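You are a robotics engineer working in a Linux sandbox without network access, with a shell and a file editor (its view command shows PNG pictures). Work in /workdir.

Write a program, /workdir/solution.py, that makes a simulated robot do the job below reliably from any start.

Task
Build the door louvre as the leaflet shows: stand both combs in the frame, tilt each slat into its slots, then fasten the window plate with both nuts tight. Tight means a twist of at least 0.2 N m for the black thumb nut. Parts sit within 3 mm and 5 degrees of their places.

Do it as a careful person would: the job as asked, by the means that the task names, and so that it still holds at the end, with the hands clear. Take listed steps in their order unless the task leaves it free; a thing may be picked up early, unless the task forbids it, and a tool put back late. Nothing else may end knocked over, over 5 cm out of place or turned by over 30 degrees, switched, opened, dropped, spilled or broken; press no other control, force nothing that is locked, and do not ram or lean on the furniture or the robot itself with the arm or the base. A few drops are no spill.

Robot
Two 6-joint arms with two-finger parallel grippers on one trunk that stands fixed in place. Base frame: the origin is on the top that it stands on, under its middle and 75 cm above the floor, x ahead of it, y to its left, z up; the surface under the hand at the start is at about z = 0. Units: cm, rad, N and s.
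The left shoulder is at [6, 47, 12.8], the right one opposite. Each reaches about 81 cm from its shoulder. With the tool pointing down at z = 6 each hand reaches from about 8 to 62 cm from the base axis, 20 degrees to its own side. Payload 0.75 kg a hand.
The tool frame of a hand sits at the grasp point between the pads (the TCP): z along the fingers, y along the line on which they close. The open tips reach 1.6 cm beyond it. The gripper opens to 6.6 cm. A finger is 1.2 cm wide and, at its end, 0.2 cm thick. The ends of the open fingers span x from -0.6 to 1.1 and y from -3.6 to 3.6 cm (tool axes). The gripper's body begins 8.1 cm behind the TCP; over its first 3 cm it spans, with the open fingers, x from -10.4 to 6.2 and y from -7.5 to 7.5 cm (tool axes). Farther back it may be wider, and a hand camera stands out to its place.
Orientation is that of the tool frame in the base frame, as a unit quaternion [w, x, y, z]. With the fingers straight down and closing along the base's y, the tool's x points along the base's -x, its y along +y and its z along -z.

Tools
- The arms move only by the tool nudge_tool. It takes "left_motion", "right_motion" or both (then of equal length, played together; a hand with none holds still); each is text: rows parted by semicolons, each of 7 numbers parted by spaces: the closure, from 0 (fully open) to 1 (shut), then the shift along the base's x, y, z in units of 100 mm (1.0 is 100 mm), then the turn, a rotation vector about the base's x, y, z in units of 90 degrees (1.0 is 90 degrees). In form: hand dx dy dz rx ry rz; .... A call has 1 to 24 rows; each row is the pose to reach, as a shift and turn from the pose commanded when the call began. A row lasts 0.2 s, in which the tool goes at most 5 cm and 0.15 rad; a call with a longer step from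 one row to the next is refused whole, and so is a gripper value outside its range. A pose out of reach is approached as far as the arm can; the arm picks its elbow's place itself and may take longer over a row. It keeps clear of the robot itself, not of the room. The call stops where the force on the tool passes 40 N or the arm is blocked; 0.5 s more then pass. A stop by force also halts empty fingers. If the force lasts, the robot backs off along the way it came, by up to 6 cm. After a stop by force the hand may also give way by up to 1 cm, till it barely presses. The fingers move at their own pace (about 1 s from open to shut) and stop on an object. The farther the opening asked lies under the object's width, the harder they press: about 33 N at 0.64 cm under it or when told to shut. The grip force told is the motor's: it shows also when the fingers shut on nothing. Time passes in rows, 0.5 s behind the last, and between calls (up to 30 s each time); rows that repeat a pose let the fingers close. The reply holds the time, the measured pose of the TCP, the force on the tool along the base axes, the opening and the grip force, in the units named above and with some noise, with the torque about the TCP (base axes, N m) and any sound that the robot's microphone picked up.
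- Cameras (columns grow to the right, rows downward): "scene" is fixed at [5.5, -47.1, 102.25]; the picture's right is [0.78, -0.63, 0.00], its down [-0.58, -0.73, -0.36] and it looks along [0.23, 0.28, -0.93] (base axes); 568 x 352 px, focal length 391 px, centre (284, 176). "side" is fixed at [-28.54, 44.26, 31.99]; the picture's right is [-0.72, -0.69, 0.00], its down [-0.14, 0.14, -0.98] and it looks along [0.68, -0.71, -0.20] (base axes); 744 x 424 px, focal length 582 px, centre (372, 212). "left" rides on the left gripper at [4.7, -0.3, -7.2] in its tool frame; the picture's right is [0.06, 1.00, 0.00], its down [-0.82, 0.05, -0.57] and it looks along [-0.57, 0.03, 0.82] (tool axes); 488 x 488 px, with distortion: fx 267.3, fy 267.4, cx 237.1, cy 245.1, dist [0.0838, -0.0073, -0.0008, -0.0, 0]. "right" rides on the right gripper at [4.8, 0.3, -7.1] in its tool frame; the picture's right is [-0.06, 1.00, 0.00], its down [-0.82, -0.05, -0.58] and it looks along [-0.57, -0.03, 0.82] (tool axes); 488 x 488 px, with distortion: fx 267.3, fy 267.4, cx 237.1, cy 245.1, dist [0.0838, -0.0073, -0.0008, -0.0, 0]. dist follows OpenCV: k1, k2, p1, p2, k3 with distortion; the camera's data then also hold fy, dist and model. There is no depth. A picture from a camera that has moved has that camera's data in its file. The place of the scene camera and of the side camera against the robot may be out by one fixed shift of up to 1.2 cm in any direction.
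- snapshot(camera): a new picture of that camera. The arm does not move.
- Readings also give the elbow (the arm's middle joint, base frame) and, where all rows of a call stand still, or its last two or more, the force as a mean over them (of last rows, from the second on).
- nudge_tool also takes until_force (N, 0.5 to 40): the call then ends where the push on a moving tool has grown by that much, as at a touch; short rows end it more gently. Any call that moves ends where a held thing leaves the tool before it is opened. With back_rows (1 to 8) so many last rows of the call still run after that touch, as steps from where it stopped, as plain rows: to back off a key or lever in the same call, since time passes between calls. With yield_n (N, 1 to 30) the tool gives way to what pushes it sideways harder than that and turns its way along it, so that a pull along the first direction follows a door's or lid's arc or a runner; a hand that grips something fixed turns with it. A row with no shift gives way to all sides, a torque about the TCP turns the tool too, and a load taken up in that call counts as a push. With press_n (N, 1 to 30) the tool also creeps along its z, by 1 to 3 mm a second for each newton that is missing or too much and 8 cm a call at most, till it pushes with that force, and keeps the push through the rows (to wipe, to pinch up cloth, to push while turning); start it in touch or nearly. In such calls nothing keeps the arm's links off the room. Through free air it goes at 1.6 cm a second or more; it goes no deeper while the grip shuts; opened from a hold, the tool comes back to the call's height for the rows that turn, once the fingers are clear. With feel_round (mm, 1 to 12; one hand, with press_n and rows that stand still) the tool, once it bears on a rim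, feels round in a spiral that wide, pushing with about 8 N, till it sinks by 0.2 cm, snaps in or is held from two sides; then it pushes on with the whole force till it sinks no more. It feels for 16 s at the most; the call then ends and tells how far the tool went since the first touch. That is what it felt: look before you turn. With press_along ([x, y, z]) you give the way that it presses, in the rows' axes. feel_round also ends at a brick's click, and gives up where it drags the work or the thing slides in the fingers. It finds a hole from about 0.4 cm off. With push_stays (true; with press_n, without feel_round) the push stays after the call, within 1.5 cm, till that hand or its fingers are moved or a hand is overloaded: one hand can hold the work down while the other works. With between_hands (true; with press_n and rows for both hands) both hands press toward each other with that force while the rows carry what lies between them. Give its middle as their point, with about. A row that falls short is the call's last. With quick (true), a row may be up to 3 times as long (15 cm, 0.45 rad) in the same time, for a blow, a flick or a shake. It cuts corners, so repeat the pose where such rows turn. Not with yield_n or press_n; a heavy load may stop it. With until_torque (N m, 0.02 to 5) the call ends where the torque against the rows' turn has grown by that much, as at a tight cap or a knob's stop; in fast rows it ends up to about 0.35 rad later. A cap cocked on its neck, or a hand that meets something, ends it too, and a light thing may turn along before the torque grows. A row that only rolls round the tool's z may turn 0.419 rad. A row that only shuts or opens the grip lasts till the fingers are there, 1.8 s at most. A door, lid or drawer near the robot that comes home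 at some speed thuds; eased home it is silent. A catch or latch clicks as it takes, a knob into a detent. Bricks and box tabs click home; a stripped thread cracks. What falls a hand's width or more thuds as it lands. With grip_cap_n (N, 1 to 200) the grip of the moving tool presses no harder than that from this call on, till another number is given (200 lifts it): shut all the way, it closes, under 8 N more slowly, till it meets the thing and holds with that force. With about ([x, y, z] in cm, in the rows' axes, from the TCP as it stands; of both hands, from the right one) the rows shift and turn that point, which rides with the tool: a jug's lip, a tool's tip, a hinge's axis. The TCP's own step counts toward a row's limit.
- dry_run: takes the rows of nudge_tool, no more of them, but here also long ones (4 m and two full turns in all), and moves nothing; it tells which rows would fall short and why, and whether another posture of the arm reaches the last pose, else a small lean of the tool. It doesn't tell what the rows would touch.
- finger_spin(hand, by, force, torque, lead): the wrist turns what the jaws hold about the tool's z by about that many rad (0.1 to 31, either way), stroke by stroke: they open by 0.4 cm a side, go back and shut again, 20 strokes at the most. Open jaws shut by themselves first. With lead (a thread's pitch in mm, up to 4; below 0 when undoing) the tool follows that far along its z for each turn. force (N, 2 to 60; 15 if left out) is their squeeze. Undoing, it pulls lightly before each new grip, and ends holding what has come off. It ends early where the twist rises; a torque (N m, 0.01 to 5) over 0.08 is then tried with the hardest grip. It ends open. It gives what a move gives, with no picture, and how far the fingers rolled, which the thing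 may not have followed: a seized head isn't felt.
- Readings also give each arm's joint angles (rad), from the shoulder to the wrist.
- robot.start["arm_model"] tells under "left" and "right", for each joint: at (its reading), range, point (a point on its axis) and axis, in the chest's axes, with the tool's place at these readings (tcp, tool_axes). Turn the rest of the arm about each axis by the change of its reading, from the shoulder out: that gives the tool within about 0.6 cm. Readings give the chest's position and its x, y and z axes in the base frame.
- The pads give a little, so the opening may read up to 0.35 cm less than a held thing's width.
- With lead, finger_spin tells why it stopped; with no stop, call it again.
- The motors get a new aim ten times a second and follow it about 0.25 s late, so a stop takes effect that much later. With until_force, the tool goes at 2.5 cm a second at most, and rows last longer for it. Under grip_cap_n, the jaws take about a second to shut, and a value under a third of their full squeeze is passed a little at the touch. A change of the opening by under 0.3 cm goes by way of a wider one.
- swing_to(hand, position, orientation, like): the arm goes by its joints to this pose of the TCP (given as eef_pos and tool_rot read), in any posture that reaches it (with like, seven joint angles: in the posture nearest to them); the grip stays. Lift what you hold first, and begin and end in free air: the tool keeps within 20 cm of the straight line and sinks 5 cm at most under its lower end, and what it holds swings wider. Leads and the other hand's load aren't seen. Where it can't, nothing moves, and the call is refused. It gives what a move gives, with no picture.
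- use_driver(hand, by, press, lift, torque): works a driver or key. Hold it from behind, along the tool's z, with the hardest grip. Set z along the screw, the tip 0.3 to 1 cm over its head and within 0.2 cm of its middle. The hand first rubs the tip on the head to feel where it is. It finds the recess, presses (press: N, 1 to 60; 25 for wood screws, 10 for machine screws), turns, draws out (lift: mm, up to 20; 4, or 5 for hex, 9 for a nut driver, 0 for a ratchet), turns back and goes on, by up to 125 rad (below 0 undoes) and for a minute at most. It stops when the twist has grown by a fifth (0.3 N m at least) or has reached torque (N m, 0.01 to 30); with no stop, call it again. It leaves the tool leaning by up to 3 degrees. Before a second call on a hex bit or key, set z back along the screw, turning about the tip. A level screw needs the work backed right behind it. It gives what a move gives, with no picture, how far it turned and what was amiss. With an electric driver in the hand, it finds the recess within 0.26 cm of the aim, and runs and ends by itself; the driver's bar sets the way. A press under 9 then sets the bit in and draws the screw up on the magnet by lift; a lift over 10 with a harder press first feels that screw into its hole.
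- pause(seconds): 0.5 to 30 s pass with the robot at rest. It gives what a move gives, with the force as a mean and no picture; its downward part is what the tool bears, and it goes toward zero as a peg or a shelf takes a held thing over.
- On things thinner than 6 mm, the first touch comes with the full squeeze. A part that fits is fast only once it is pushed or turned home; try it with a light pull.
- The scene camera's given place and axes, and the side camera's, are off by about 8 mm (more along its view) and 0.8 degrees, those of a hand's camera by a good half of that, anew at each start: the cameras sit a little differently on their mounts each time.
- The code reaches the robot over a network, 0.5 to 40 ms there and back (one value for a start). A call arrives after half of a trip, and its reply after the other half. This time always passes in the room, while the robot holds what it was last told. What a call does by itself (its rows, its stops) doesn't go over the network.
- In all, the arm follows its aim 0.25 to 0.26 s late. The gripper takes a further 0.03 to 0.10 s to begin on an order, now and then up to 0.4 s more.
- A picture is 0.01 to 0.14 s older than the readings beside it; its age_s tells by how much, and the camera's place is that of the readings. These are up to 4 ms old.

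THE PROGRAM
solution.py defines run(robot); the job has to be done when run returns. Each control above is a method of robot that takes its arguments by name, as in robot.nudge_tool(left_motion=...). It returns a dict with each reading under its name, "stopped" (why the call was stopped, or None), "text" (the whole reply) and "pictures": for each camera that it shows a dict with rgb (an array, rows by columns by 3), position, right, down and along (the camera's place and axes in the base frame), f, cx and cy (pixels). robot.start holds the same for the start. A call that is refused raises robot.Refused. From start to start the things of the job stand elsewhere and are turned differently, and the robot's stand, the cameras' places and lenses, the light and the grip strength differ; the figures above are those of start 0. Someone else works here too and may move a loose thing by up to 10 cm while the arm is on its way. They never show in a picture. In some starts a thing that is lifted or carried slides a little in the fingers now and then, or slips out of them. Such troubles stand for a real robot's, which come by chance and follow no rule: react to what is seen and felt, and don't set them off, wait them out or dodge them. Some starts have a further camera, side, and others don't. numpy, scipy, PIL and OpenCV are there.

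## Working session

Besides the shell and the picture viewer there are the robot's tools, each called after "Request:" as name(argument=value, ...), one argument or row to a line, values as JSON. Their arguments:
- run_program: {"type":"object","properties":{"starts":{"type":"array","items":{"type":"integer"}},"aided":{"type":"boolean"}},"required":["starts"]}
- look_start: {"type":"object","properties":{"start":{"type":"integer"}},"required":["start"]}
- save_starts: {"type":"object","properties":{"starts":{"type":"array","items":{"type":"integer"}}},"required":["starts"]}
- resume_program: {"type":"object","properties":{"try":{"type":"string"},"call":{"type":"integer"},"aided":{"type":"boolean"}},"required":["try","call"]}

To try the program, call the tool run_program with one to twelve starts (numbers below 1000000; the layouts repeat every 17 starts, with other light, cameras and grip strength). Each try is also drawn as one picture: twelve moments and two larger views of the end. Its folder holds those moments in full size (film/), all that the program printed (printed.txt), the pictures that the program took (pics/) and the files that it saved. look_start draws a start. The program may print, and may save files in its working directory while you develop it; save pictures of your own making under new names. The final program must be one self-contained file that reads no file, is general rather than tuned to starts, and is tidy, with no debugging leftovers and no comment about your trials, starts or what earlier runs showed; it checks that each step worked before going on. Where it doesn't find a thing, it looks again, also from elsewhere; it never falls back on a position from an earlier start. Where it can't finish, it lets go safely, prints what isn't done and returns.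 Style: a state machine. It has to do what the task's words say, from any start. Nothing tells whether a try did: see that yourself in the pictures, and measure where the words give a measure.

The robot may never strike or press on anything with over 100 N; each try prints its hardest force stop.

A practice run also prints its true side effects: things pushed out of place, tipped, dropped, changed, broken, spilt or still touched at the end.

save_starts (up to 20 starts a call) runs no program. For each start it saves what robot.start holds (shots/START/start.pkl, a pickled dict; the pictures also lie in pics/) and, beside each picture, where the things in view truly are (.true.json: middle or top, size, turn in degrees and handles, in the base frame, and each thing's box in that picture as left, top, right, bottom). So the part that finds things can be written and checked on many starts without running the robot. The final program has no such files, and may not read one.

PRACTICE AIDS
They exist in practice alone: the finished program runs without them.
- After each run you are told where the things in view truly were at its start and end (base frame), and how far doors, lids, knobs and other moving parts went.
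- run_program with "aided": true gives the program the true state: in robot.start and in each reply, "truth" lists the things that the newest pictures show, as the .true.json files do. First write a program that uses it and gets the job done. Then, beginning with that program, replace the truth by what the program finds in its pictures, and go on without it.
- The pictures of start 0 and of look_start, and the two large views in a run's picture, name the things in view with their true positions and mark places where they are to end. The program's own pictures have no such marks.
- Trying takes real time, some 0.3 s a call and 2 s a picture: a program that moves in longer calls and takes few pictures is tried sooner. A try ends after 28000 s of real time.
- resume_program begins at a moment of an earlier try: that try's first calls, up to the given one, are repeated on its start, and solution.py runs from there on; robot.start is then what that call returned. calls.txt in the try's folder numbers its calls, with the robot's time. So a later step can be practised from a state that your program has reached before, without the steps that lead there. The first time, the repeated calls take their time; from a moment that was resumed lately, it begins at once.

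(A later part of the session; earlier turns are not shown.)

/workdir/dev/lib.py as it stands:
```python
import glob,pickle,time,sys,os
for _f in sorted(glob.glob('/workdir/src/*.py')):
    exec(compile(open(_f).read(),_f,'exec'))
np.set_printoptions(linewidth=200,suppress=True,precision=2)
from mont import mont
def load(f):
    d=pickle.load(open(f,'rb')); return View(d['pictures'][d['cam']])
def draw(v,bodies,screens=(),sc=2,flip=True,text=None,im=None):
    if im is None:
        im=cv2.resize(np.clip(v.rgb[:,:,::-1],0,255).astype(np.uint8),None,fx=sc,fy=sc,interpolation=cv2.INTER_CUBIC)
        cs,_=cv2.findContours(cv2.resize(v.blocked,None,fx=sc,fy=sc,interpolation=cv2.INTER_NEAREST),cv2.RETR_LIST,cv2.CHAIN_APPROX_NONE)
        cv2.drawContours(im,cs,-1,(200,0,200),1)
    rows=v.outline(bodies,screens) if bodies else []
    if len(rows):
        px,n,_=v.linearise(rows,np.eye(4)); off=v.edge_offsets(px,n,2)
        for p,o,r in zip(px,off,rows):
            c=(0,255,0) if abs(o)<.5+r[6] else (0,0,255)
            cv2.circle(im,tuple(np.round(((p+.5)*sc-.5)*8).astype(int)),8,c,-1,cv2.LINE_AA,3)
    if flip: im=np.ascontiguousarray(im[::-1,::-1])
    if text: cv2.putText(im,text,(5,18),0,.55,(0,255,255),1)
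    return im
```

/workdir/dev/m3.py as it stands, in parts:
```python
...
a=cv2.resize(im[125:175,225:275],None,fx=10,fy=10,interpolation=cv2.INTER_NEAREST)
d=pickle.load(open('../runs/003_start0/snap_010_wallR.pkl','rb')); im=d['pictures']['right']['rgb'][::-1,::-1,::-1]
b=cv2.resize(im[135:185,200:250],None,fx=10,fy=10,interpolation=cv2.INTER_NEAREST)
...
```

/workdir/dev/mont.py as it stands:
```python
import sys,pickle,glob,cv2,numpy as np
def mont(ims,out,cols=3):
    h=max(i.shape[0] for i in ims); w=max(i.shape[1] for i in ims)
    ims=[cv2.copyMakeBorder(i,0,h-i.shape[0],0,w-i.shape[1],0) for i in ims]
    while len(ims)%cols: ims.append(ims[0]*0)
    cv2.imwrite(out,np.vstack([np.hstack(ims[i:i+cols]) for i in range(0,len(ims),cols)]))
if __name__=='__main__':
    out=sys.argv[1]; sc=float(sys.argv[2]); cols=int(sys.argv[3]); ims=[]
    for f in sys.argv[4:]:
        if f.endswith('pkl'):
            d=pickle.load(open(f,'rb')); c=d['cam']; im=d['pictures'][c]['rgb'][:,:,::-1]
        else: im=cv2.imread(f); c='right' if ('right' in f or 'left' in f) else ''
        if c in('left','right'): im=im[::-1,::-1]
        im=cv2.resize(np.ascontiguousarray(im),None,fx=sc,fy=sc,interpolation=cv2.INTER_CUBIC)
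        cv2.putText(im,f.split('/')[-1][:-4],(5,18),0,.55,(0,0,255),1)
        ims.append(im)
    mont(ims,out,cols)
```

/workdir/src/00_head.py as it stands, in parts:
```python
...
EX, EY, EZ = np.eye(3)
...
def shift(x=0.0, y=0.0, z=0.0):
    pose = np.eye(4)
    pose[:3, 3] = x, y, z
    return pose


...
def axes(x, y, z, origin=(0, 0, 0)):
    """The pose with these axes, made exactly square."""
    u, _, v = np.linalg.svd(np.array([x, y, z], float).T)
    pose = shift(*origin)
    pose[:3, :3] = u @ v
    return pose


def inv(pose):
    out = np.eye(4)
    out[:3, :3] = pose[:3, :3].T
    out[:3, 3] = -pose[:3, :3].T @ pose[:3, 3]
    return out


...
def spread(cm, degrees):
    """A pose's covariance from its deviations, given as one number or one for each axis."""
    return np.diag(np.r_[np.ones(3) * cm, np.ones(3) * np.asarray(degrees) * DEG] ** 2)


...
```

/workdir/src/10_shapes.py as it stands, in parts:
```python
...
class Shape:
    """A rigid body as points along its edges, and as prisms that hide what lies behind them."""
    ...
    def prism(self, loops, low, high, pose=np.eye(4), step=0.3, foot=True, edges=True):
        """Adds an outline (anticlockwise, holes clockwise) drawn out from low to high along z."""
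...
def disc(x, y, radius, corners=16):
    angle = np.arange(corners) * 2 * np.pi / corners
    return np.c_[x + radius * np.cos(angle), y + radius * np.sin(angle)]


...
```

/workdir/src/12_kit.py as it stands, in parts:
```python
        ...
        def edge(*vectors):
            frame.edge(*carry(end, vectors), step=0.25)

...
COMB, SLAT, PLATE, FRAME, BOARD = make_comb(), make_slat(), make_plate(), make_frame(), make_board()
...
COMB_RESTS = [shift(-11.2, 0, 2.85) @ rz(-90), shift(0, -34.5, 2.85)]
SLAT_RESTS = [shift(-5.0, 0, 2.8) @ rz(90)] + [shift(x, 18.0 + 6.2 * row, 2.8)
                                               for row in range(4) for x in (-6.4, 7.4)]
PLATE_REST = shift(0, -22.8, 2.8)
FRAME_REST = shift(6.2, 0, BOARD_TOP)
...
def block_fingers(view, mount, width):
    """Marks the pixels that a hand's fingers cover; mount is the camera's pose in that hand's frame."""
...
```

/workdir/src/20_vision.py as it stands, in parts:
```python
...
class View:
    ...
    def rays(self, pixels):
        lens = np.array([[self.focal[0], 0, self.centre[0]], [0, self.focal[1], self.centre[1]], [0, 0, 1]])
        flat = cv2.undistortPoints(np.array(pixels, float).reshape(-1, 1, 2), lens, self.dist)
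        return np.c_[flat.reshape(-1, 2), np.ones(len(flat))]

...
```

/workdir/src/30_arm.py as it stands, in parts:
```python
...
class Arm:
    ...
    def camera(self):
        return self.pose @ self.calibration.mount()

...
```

View /workdir/v/a.png

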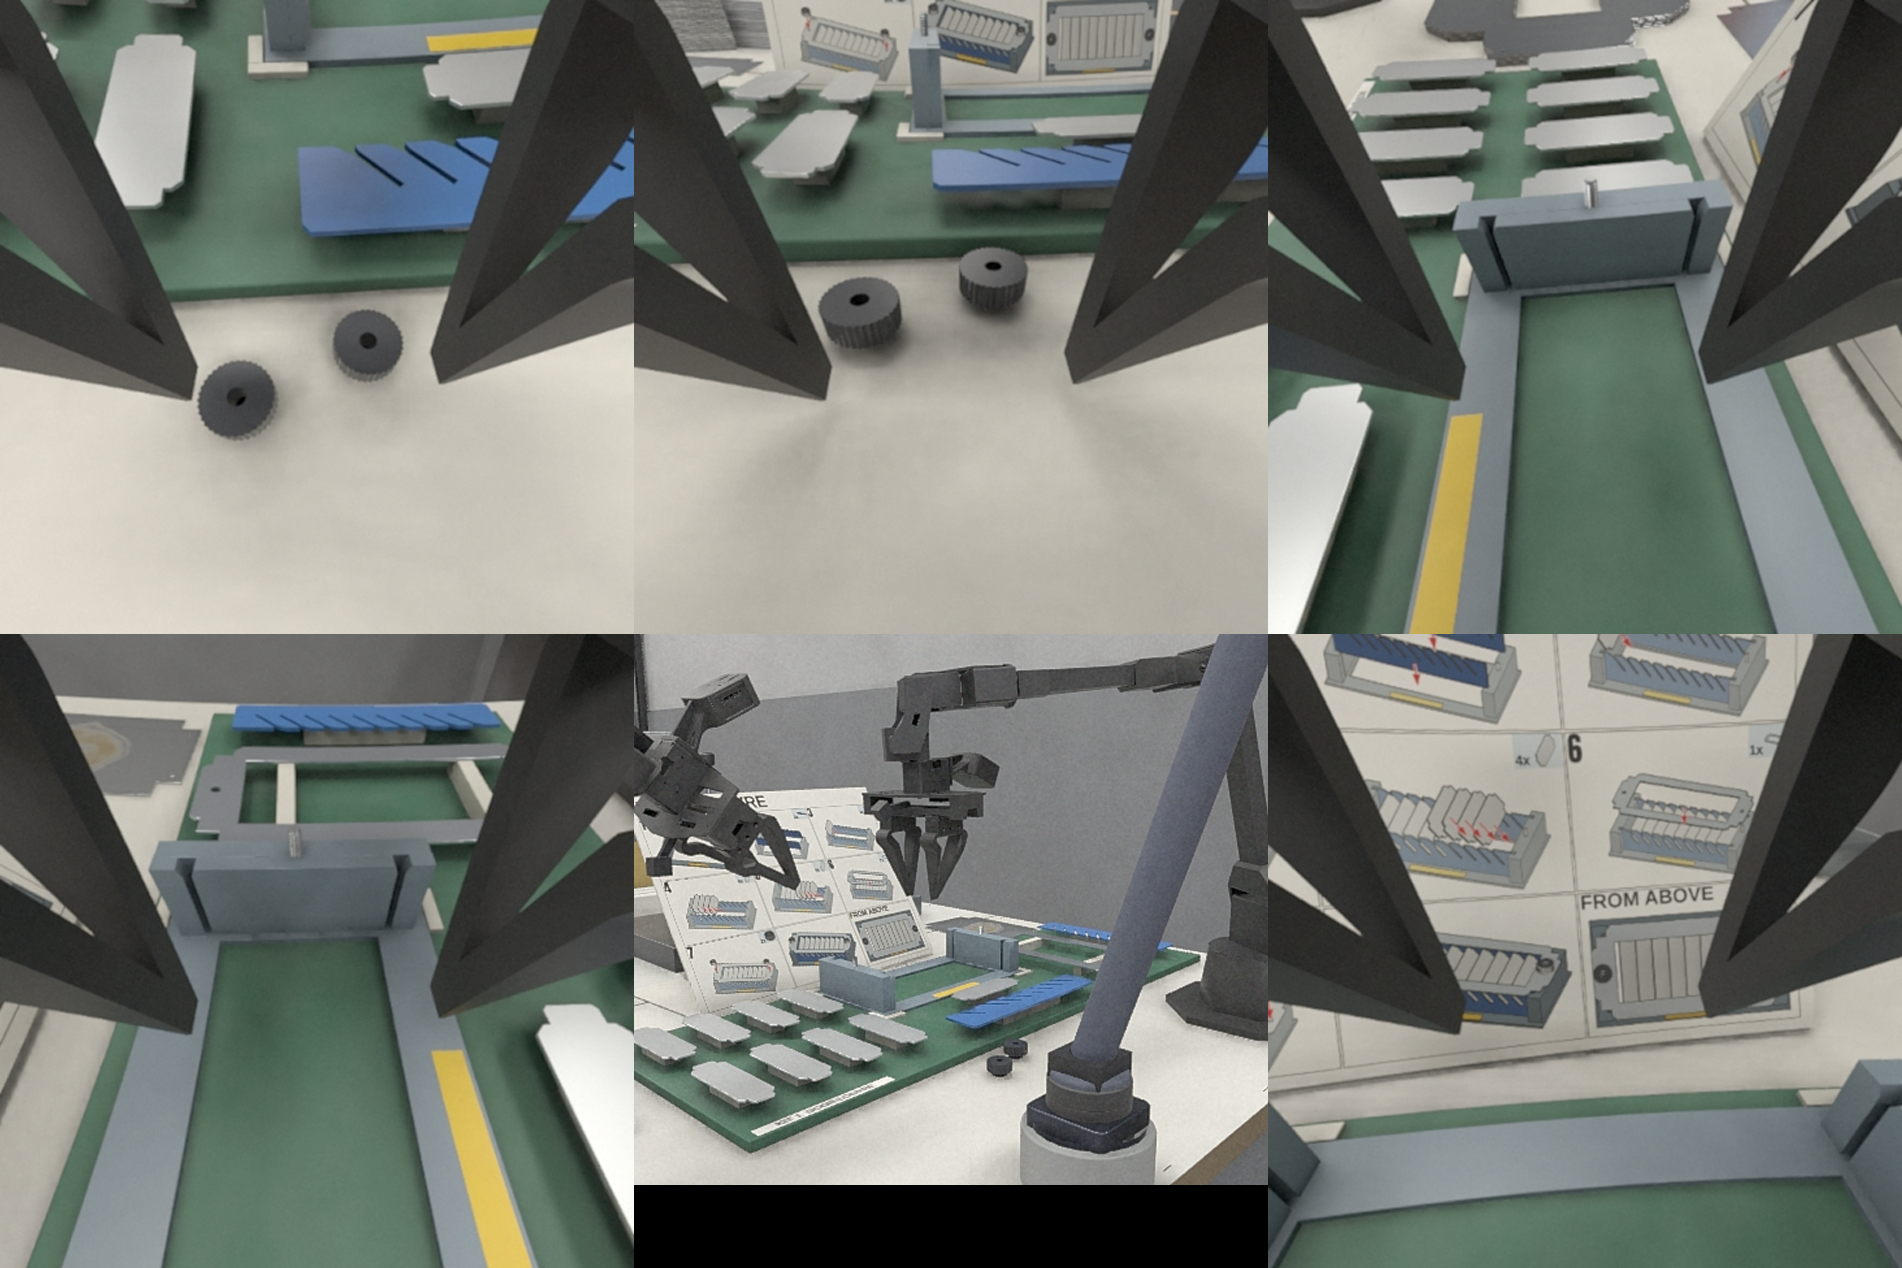

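```bash
cd /workdir/dev; cat > t1.py <<'E'
from lib import *
s=pickle.load(open('/workdir/shots/0/start.pkl','rb'))
for k,v in s.items():
    if k not in('pictures','arm_model','text'): print(k,v)
print({k:v for k,v in s['pictures']['right'].items() if k!='rgb'})
print(s['arm_model']['right']['range'])
import json
print(json.load(open(glob.glob('/workdir/shots/0/pics/*scene.true.json')[0]))if 0 else '')
ims=[]
for f,box in (('004_start0/snap_001_nut',(120,170,330,290)),):
    d=pickle.load(open('/workdir/runs/%s.pkl'%f,'rb')); im=d['pictures'][d['cam']]['rgb'][::-1,::-1,::-1]
    im=(255*(im/255.)**0.55).astype(np.uint8)[box[1]:box[3],box[0]:box[2]]
    ims.append(cv2.resize(np.ascontiguousarray(im),None,fx=4,fy=4,interpolation=cv2.INTER_CUBIC))
for n in (13,8,1):
    s=pickle.load(open('/workdir/shots/%d/start.pkl'%n,'rb'))
    for cam in ('side',):
        if cam not in s['pictures']: continue
        t=json.load(open(glob.glob('/workdir/shots/%d/pics/*%s.true.json'%(n,cam))[0]))
        t=t if isinstance(t,list) else t.get('things',t)
        for o in t:
            if 'nut' in o['name']:
                print(n,o); b=o['box'] if 'box' in o else [v for k,v in o.items() if 'box' in k][0]
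                cx,cy=int((b[0]+b[2])/2),int((b[1]+b[3])/2)
                im=s['pictures'][cam]['rgb'][cy-24:cy+24,cx-24:cx+24,::-1]; im=(255*(im/255.)**0.55).astype(np.uint8)
                ims.append(cv2.resize(np.ascontiguousarray(im),None,fx=8,fy=8,interpolation=cv2.INTER_CUBIC))
mont(ims,'/workdir/v/a.png',2)
E
python3 t1.py
```

```text
stopped None
clock 0.0
left_eef_pos [34.59, 6.75, 23.31]
left_tool_rot [-0.007, 0.004, 1.0, 0.01]
left_force [0.0, 0.6, 0.3]
left_ft_torque [-0.01, 0.0, -0.02]
left_gripper_width 6.6
left_grasp_force 0.1
left_joint angles [0.953, 0.562, 0.0, 0.731, 0.002, 1.874, 0.946]
left_elbow [18.19, 29.91, 35.0]
right_eef_pos [34.05, -24.24, 26.45]
right_tool_rot [-0.006, -0.002, 1.0, -0.006]
right_force [-0.2, 0.0, -0.4]
right_ft_torque [-0.01, 0.01, -0.02]
right_gripper_width 6.6
right_grasp_force 0.0
right_joint angles [0.682, 0.024, 0.0, 1.421, -0.002, 1.714, 0.677]
right_elbow [11.21, -42.8, 42.6]
chest position [-0.0, 0.0, 12.8]
chest axes [[1.0, -0.0002, 0.0], [0.0002, 1.0, 0.0], [0.0, 0.0, 1.0]]
{'position': array([ 29.44, -23.89,  33.57]), 'right': array([ 0.05,  1.  , -0.01]), 'down': array([ 0.82, -0.04,  0.57]), 'along': array([ 0.56, -0.04, -0.82]), 'f': 267.3, 'cx': 237.1, 'cy': 245.1, 'fy': 267.4, 'dist': array([ 0.08, -0.01, -0.  , -0.  ,  0.  ]), 'model': 'radial', 'age_s': 0.023}
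[[-3.05433, 3.05433], [-1.81514, 1.22173], [0.0, 0.0], [0.03491, 3.10669], [-3.05433, 3.05433], [-1.8326, 2.19911], [-3.05433, 3.05433]]

13 {'name': 'black thumb nut', 'centre': [20.7, -4.4, 1.2], 'size': [2.6, 2.6, 1.5], 'yaw': -68.0, 'tilt': 50, 'foot_top_z': [-0.7, 3.0], 'box': [372, 323, 391, 344]}
13 {'name': 'black thumb nut', 'centre': [20.6, -9.7, 1.0], 'size': [2.6, 2.6, 1.5], 'yaw': 57.0, 'tilt': 27, 'foot_top_z': [-0.4, 2.5], 'box': [390, 307, 409, 326]}
8 {'name': 'black thumb nut', 'centre': [20.2, 3.4, 1.3], 'size': [2.6, 2.6, 1.5], 'yaw': -95.0, 'tilt': 90, 'foot_top_z': [-0.6, 3.1], 'box': [284, 360, 305, 382]}
8 {'name': 'black thumb nut', 'centre': [17.9, -14.8, 0.8], 'size': [2.6, 2.6, 1.5], 'yaw': -140.0, 'tilt': 0, 'foot_top_z': [0.0, 1.5], 'box': [399, 319, 416, 336]}
1 {'name': 'black thumb nut', 'centre': [20.4, -0.9, 1.0], 'size': [2.6, 2.6, 1.5], 'yaw': 56.0, 'tilt': 22, 'foot_top_z': [-0.4, 2.3], 'box': [380, 347, 402, 368]}
1 {'name': 'black thumb nut', 'centre': [15.3, -24.5, 0.8], 'size': [2.6, 2.6, 1.5], 'yaw': -23.0, 'tilt': 0, 'foot_top_z': [0.0, 1.5], 'box': [506, 295, 525, 311]}
```

View /workdir/v/a.png

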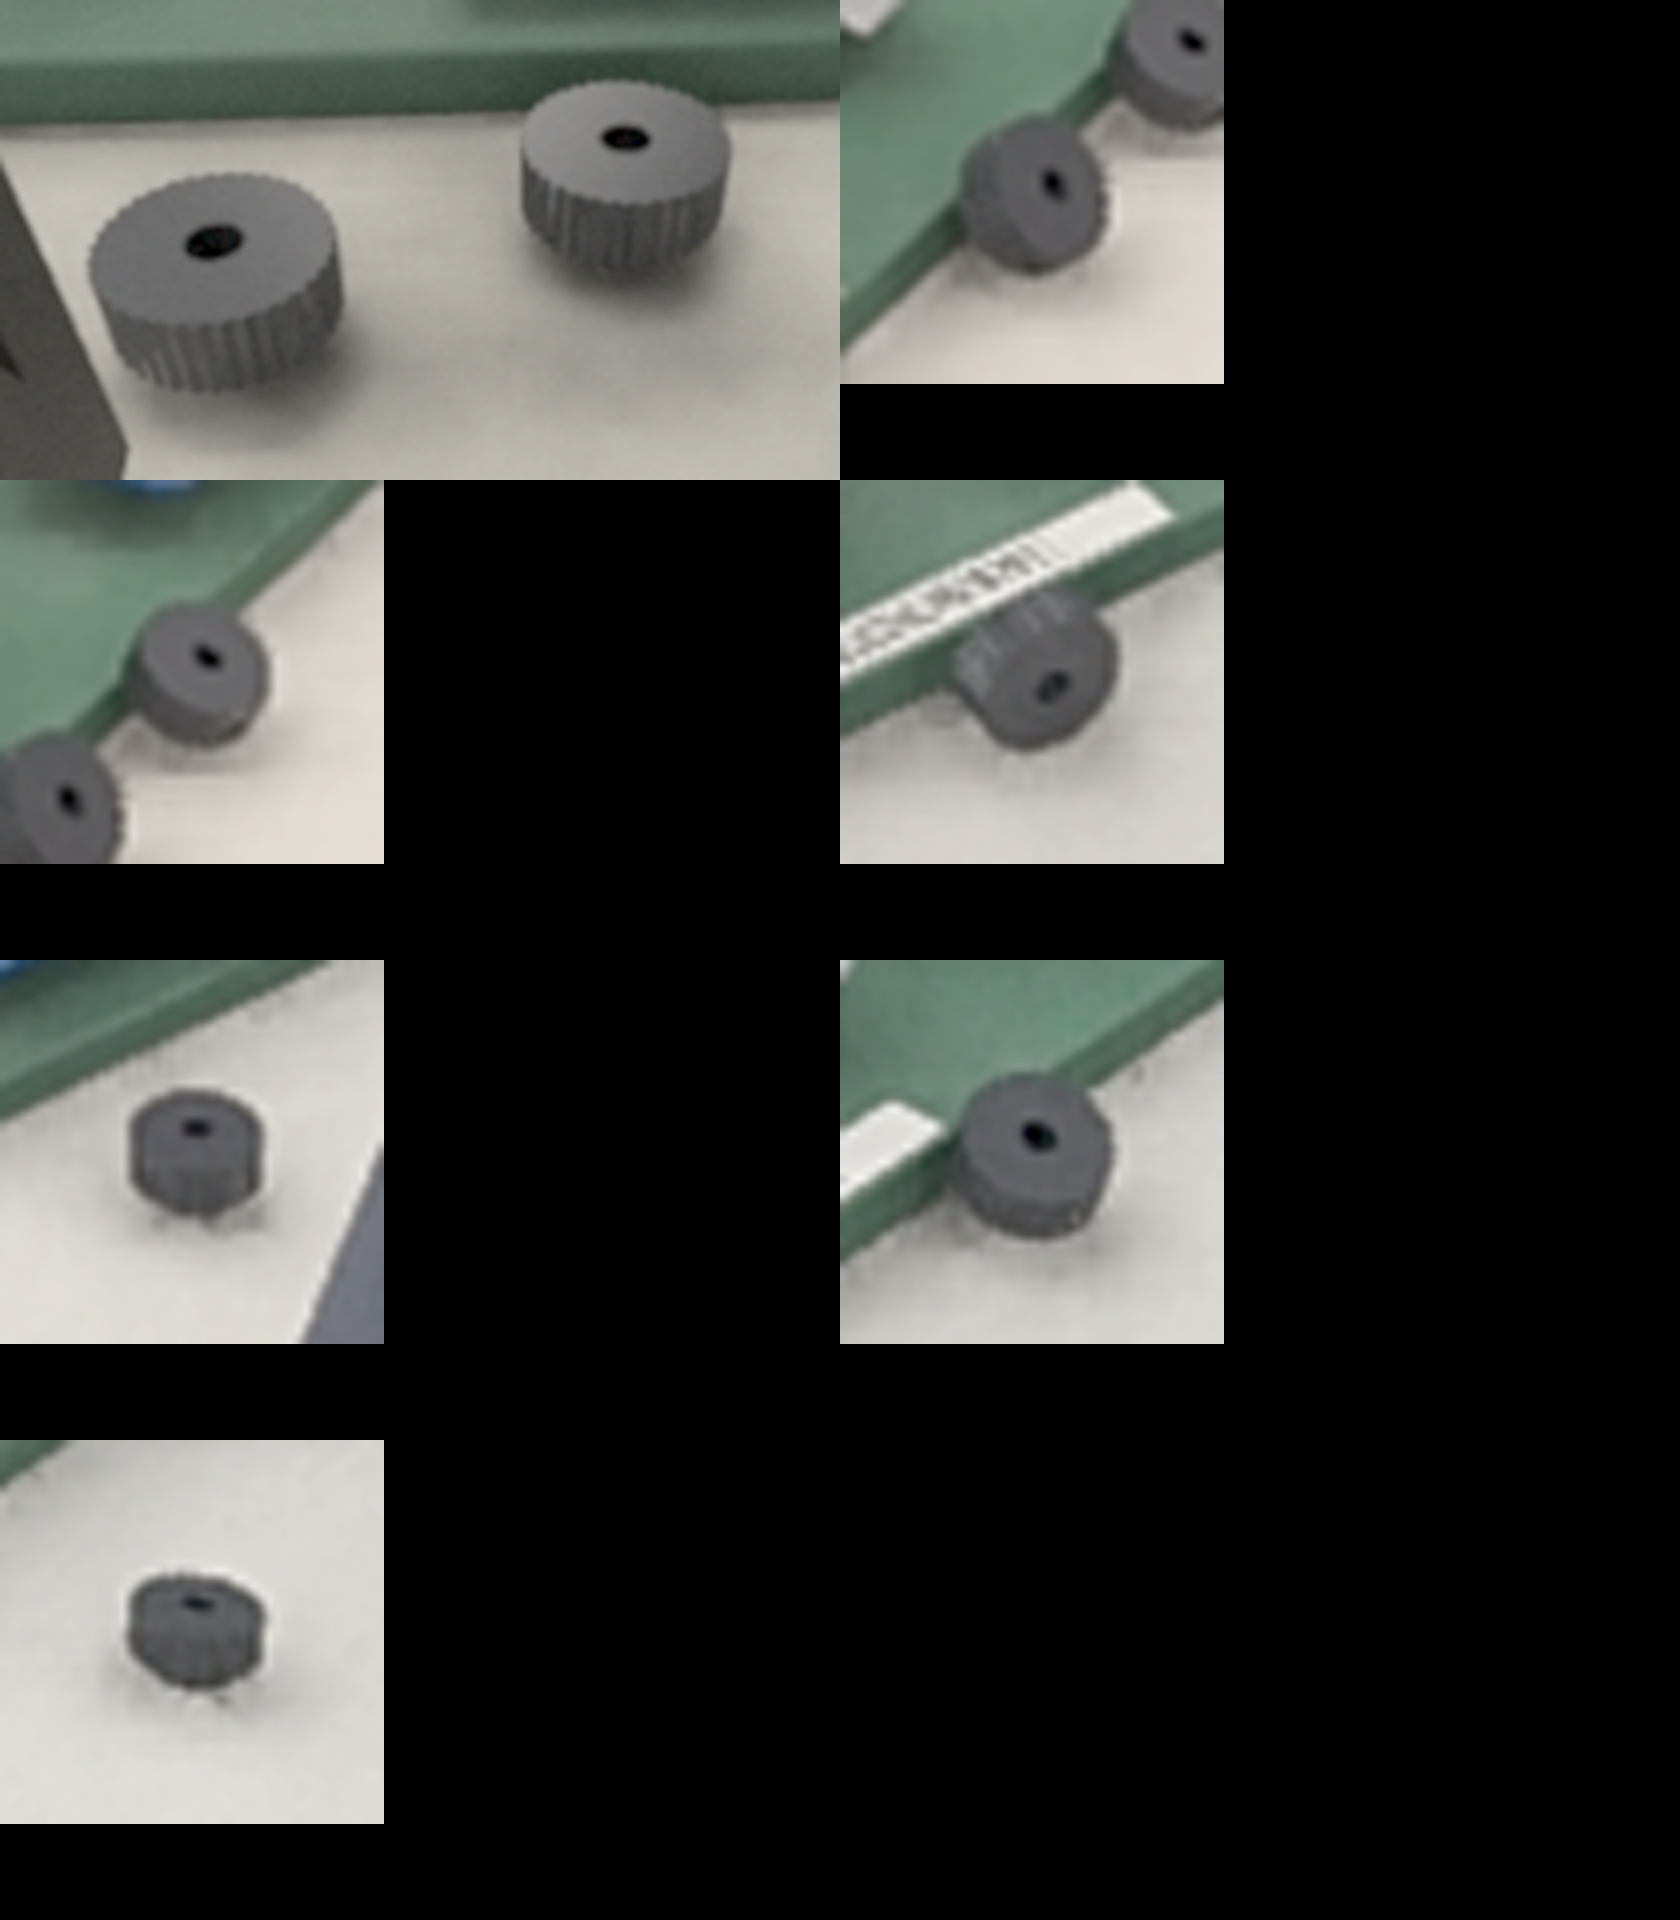

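```bash
cd /workdir/dev; cat > t1.py <<'E'
from lib import *
K=shift(36.2,-24.5,0)
def kit(skip=()):
    return [(BOARD,K),(FRAME,K@FRAME_REST),(PLATE,K@PLATE_REST)]+[(COMB,K@r) for r in COMB_RESTS]+[(SLAT,K@r) for r in SLAT_RESTS]
def cam(f):
    v=load('/workdir/runs/%s.pkl'%f); mount=shift(4.8,.3,-7.1)@axes([-0.06,1,0],[-.82,-.05,-.58],[-.57,-.03,.82])
    block_fingers(v,mount,6.6); C=v.told
    for cov,t in ((spread(.8,2.5),600),(spread(.1,.3),20)):
        fit=v.fit([(s,inv(C)@p) for s,p in kit()],np.eye(4),cov,tries=t); C=C@inv(fit.pose)
    v.camera=C; print(f,fit.share,fit.matched.sum()); return v
v=cam('004_start0/snap_001_nut'); v0=cam('004_start0/snap_000_nut')
for h in (.9,1.0,1.1,1.2,1.3,1.5):
    N=Shape(); N.prism([disc(0,0,1.3,32)],1.5-h,1.5,step=.25)
    hole=disc(0,0,.3,12)[::-1]
    for a,b in zip(hole,np.roll(hole,-1,0)): N.edge([*a,1.5],[*b,1.5],EZ,EZ)
    out=[]
    for w in (v,v0):
      for p in ((18.9,-15.1),(17.2,-10.4)):
        P=inv(w.camera)@shift(*p,0); f=w.fit([(N,P)],P,spread([.3,.3,.2],[.2,.2,.2]),tries=60)
        out.append('%.2f %s'%(f.share,(w.camera@f.pose)[:3,3]))
    print(h,*out)
v=cam('003_start0/snap_010_wallR')
def hit(v,px,z):
    r=v.camera[:3,:3]@v.rays([px])[0]; return (v.camera[:3,3]+r*(z-v.camera[2,3])/r[2])-K[:3,3]
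f=lambda x,y:(487-x/1.3,487-(y-634)/1.3)
for n,p,z in (('bar1',(277,765),2.7),('bar1',(295,765),2.7),('bar1n',(280,823),2.7),('bar1n',(296,823),2.7),('bar2',(450,761),2.7),('bar2',(472,761),2.7),('comb rest',(303,744),1.2),('comb rest',(426,744),1.2)): print(n,hit(v,f(*p),z))
im=cv2.imread('/workdir/runs/006_start0/d124_vee_take.jpg')
print(sorted(glob.glob('/workdir/runs/006_start0/pics/*'))[:6])
E
python3 t1.py
```

```text
004_start0/snap_001_nut 0.8397997496871089 671.0
004_start0/snap_000_nut 0.9019189765458422 423.0
0.9 0.84 [ 18.91 -15.11  -0.  ] 0.86 [ 17.29 -10.39  -0.08] 0.97 [ 18.98 -15.11  -0.18] 0.92 [ 17.26 -10.36  -0.2 ]
1.0 0.89 [ 18.97 -15.12  -0.04] 0.94 [ 17.31 -10.38  -0.09] 0.97 [ 19.   -15.13  -0.22] 0.93 [ 17.27 -10.35  -0.22]
1.1 0.80 [ 18.97 -15.12  -0.04] 0.82 [ 17.33 -10.38  -0.11] 0.97 [ 19.01 -15.13  -0.24] 0.97 [ 17.27 -10.34  -0.23]
1.2 0.76 [ 18.95 -15.12  -0.02] 0.80 [ 17.31 -10.38  -0.1 ] 0.95 [ 19.01 -15.13  -0.23] 0.98 [ 17.28 -10.34  -0.23]
1.3 0.76 [ 18.93 -15.11  -0.01] 0.80 [ 17.28 -10.39  -0.08] 0.85 [ 19.   -15.13  -0.22] 0.92 [ 17.27 -10.34  -0.22]
1.5 0.83 [ 18.94 -15.12  -0.02] 0.83 [ 17.32 -10.38  -0.1 ] 0.81 [ 19.   -15.13  -0.22] 0.77 [ 17.27 -10.35  -0.22]
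003_start0/snap_010_wallR 0.9055555555555556 978.0
bar1 [  7.65 -26.59   2.7 ]
bar1 [  6.27 -26.6    2.7 ]
bar1n [  7.3  -19.14   2.7 ]
bar1n [  6.27 -19.12   2.7 ]
bar2 [ -5.88 -26.79   2.7 ]
bar2 [ -7.57 -26.66   2.7 ]
comb rest [  5.56 -33.49   1.2 ]
comb rest [ -5.8  -33.15   1.2 ]
['/workdir/runs/006_start0/pics/000_left.json', '/workdir/runs/006_start0/pics/000_left.png', '/workdir/runs/006_start0/pics/000_right.json', '/workdir/runs/006_start0/pics/000_right.png', '/workdir/runs/006_start0/pics/000_scene.json', '/workdir/runs/006_start0/pics/000_scene.png']
```

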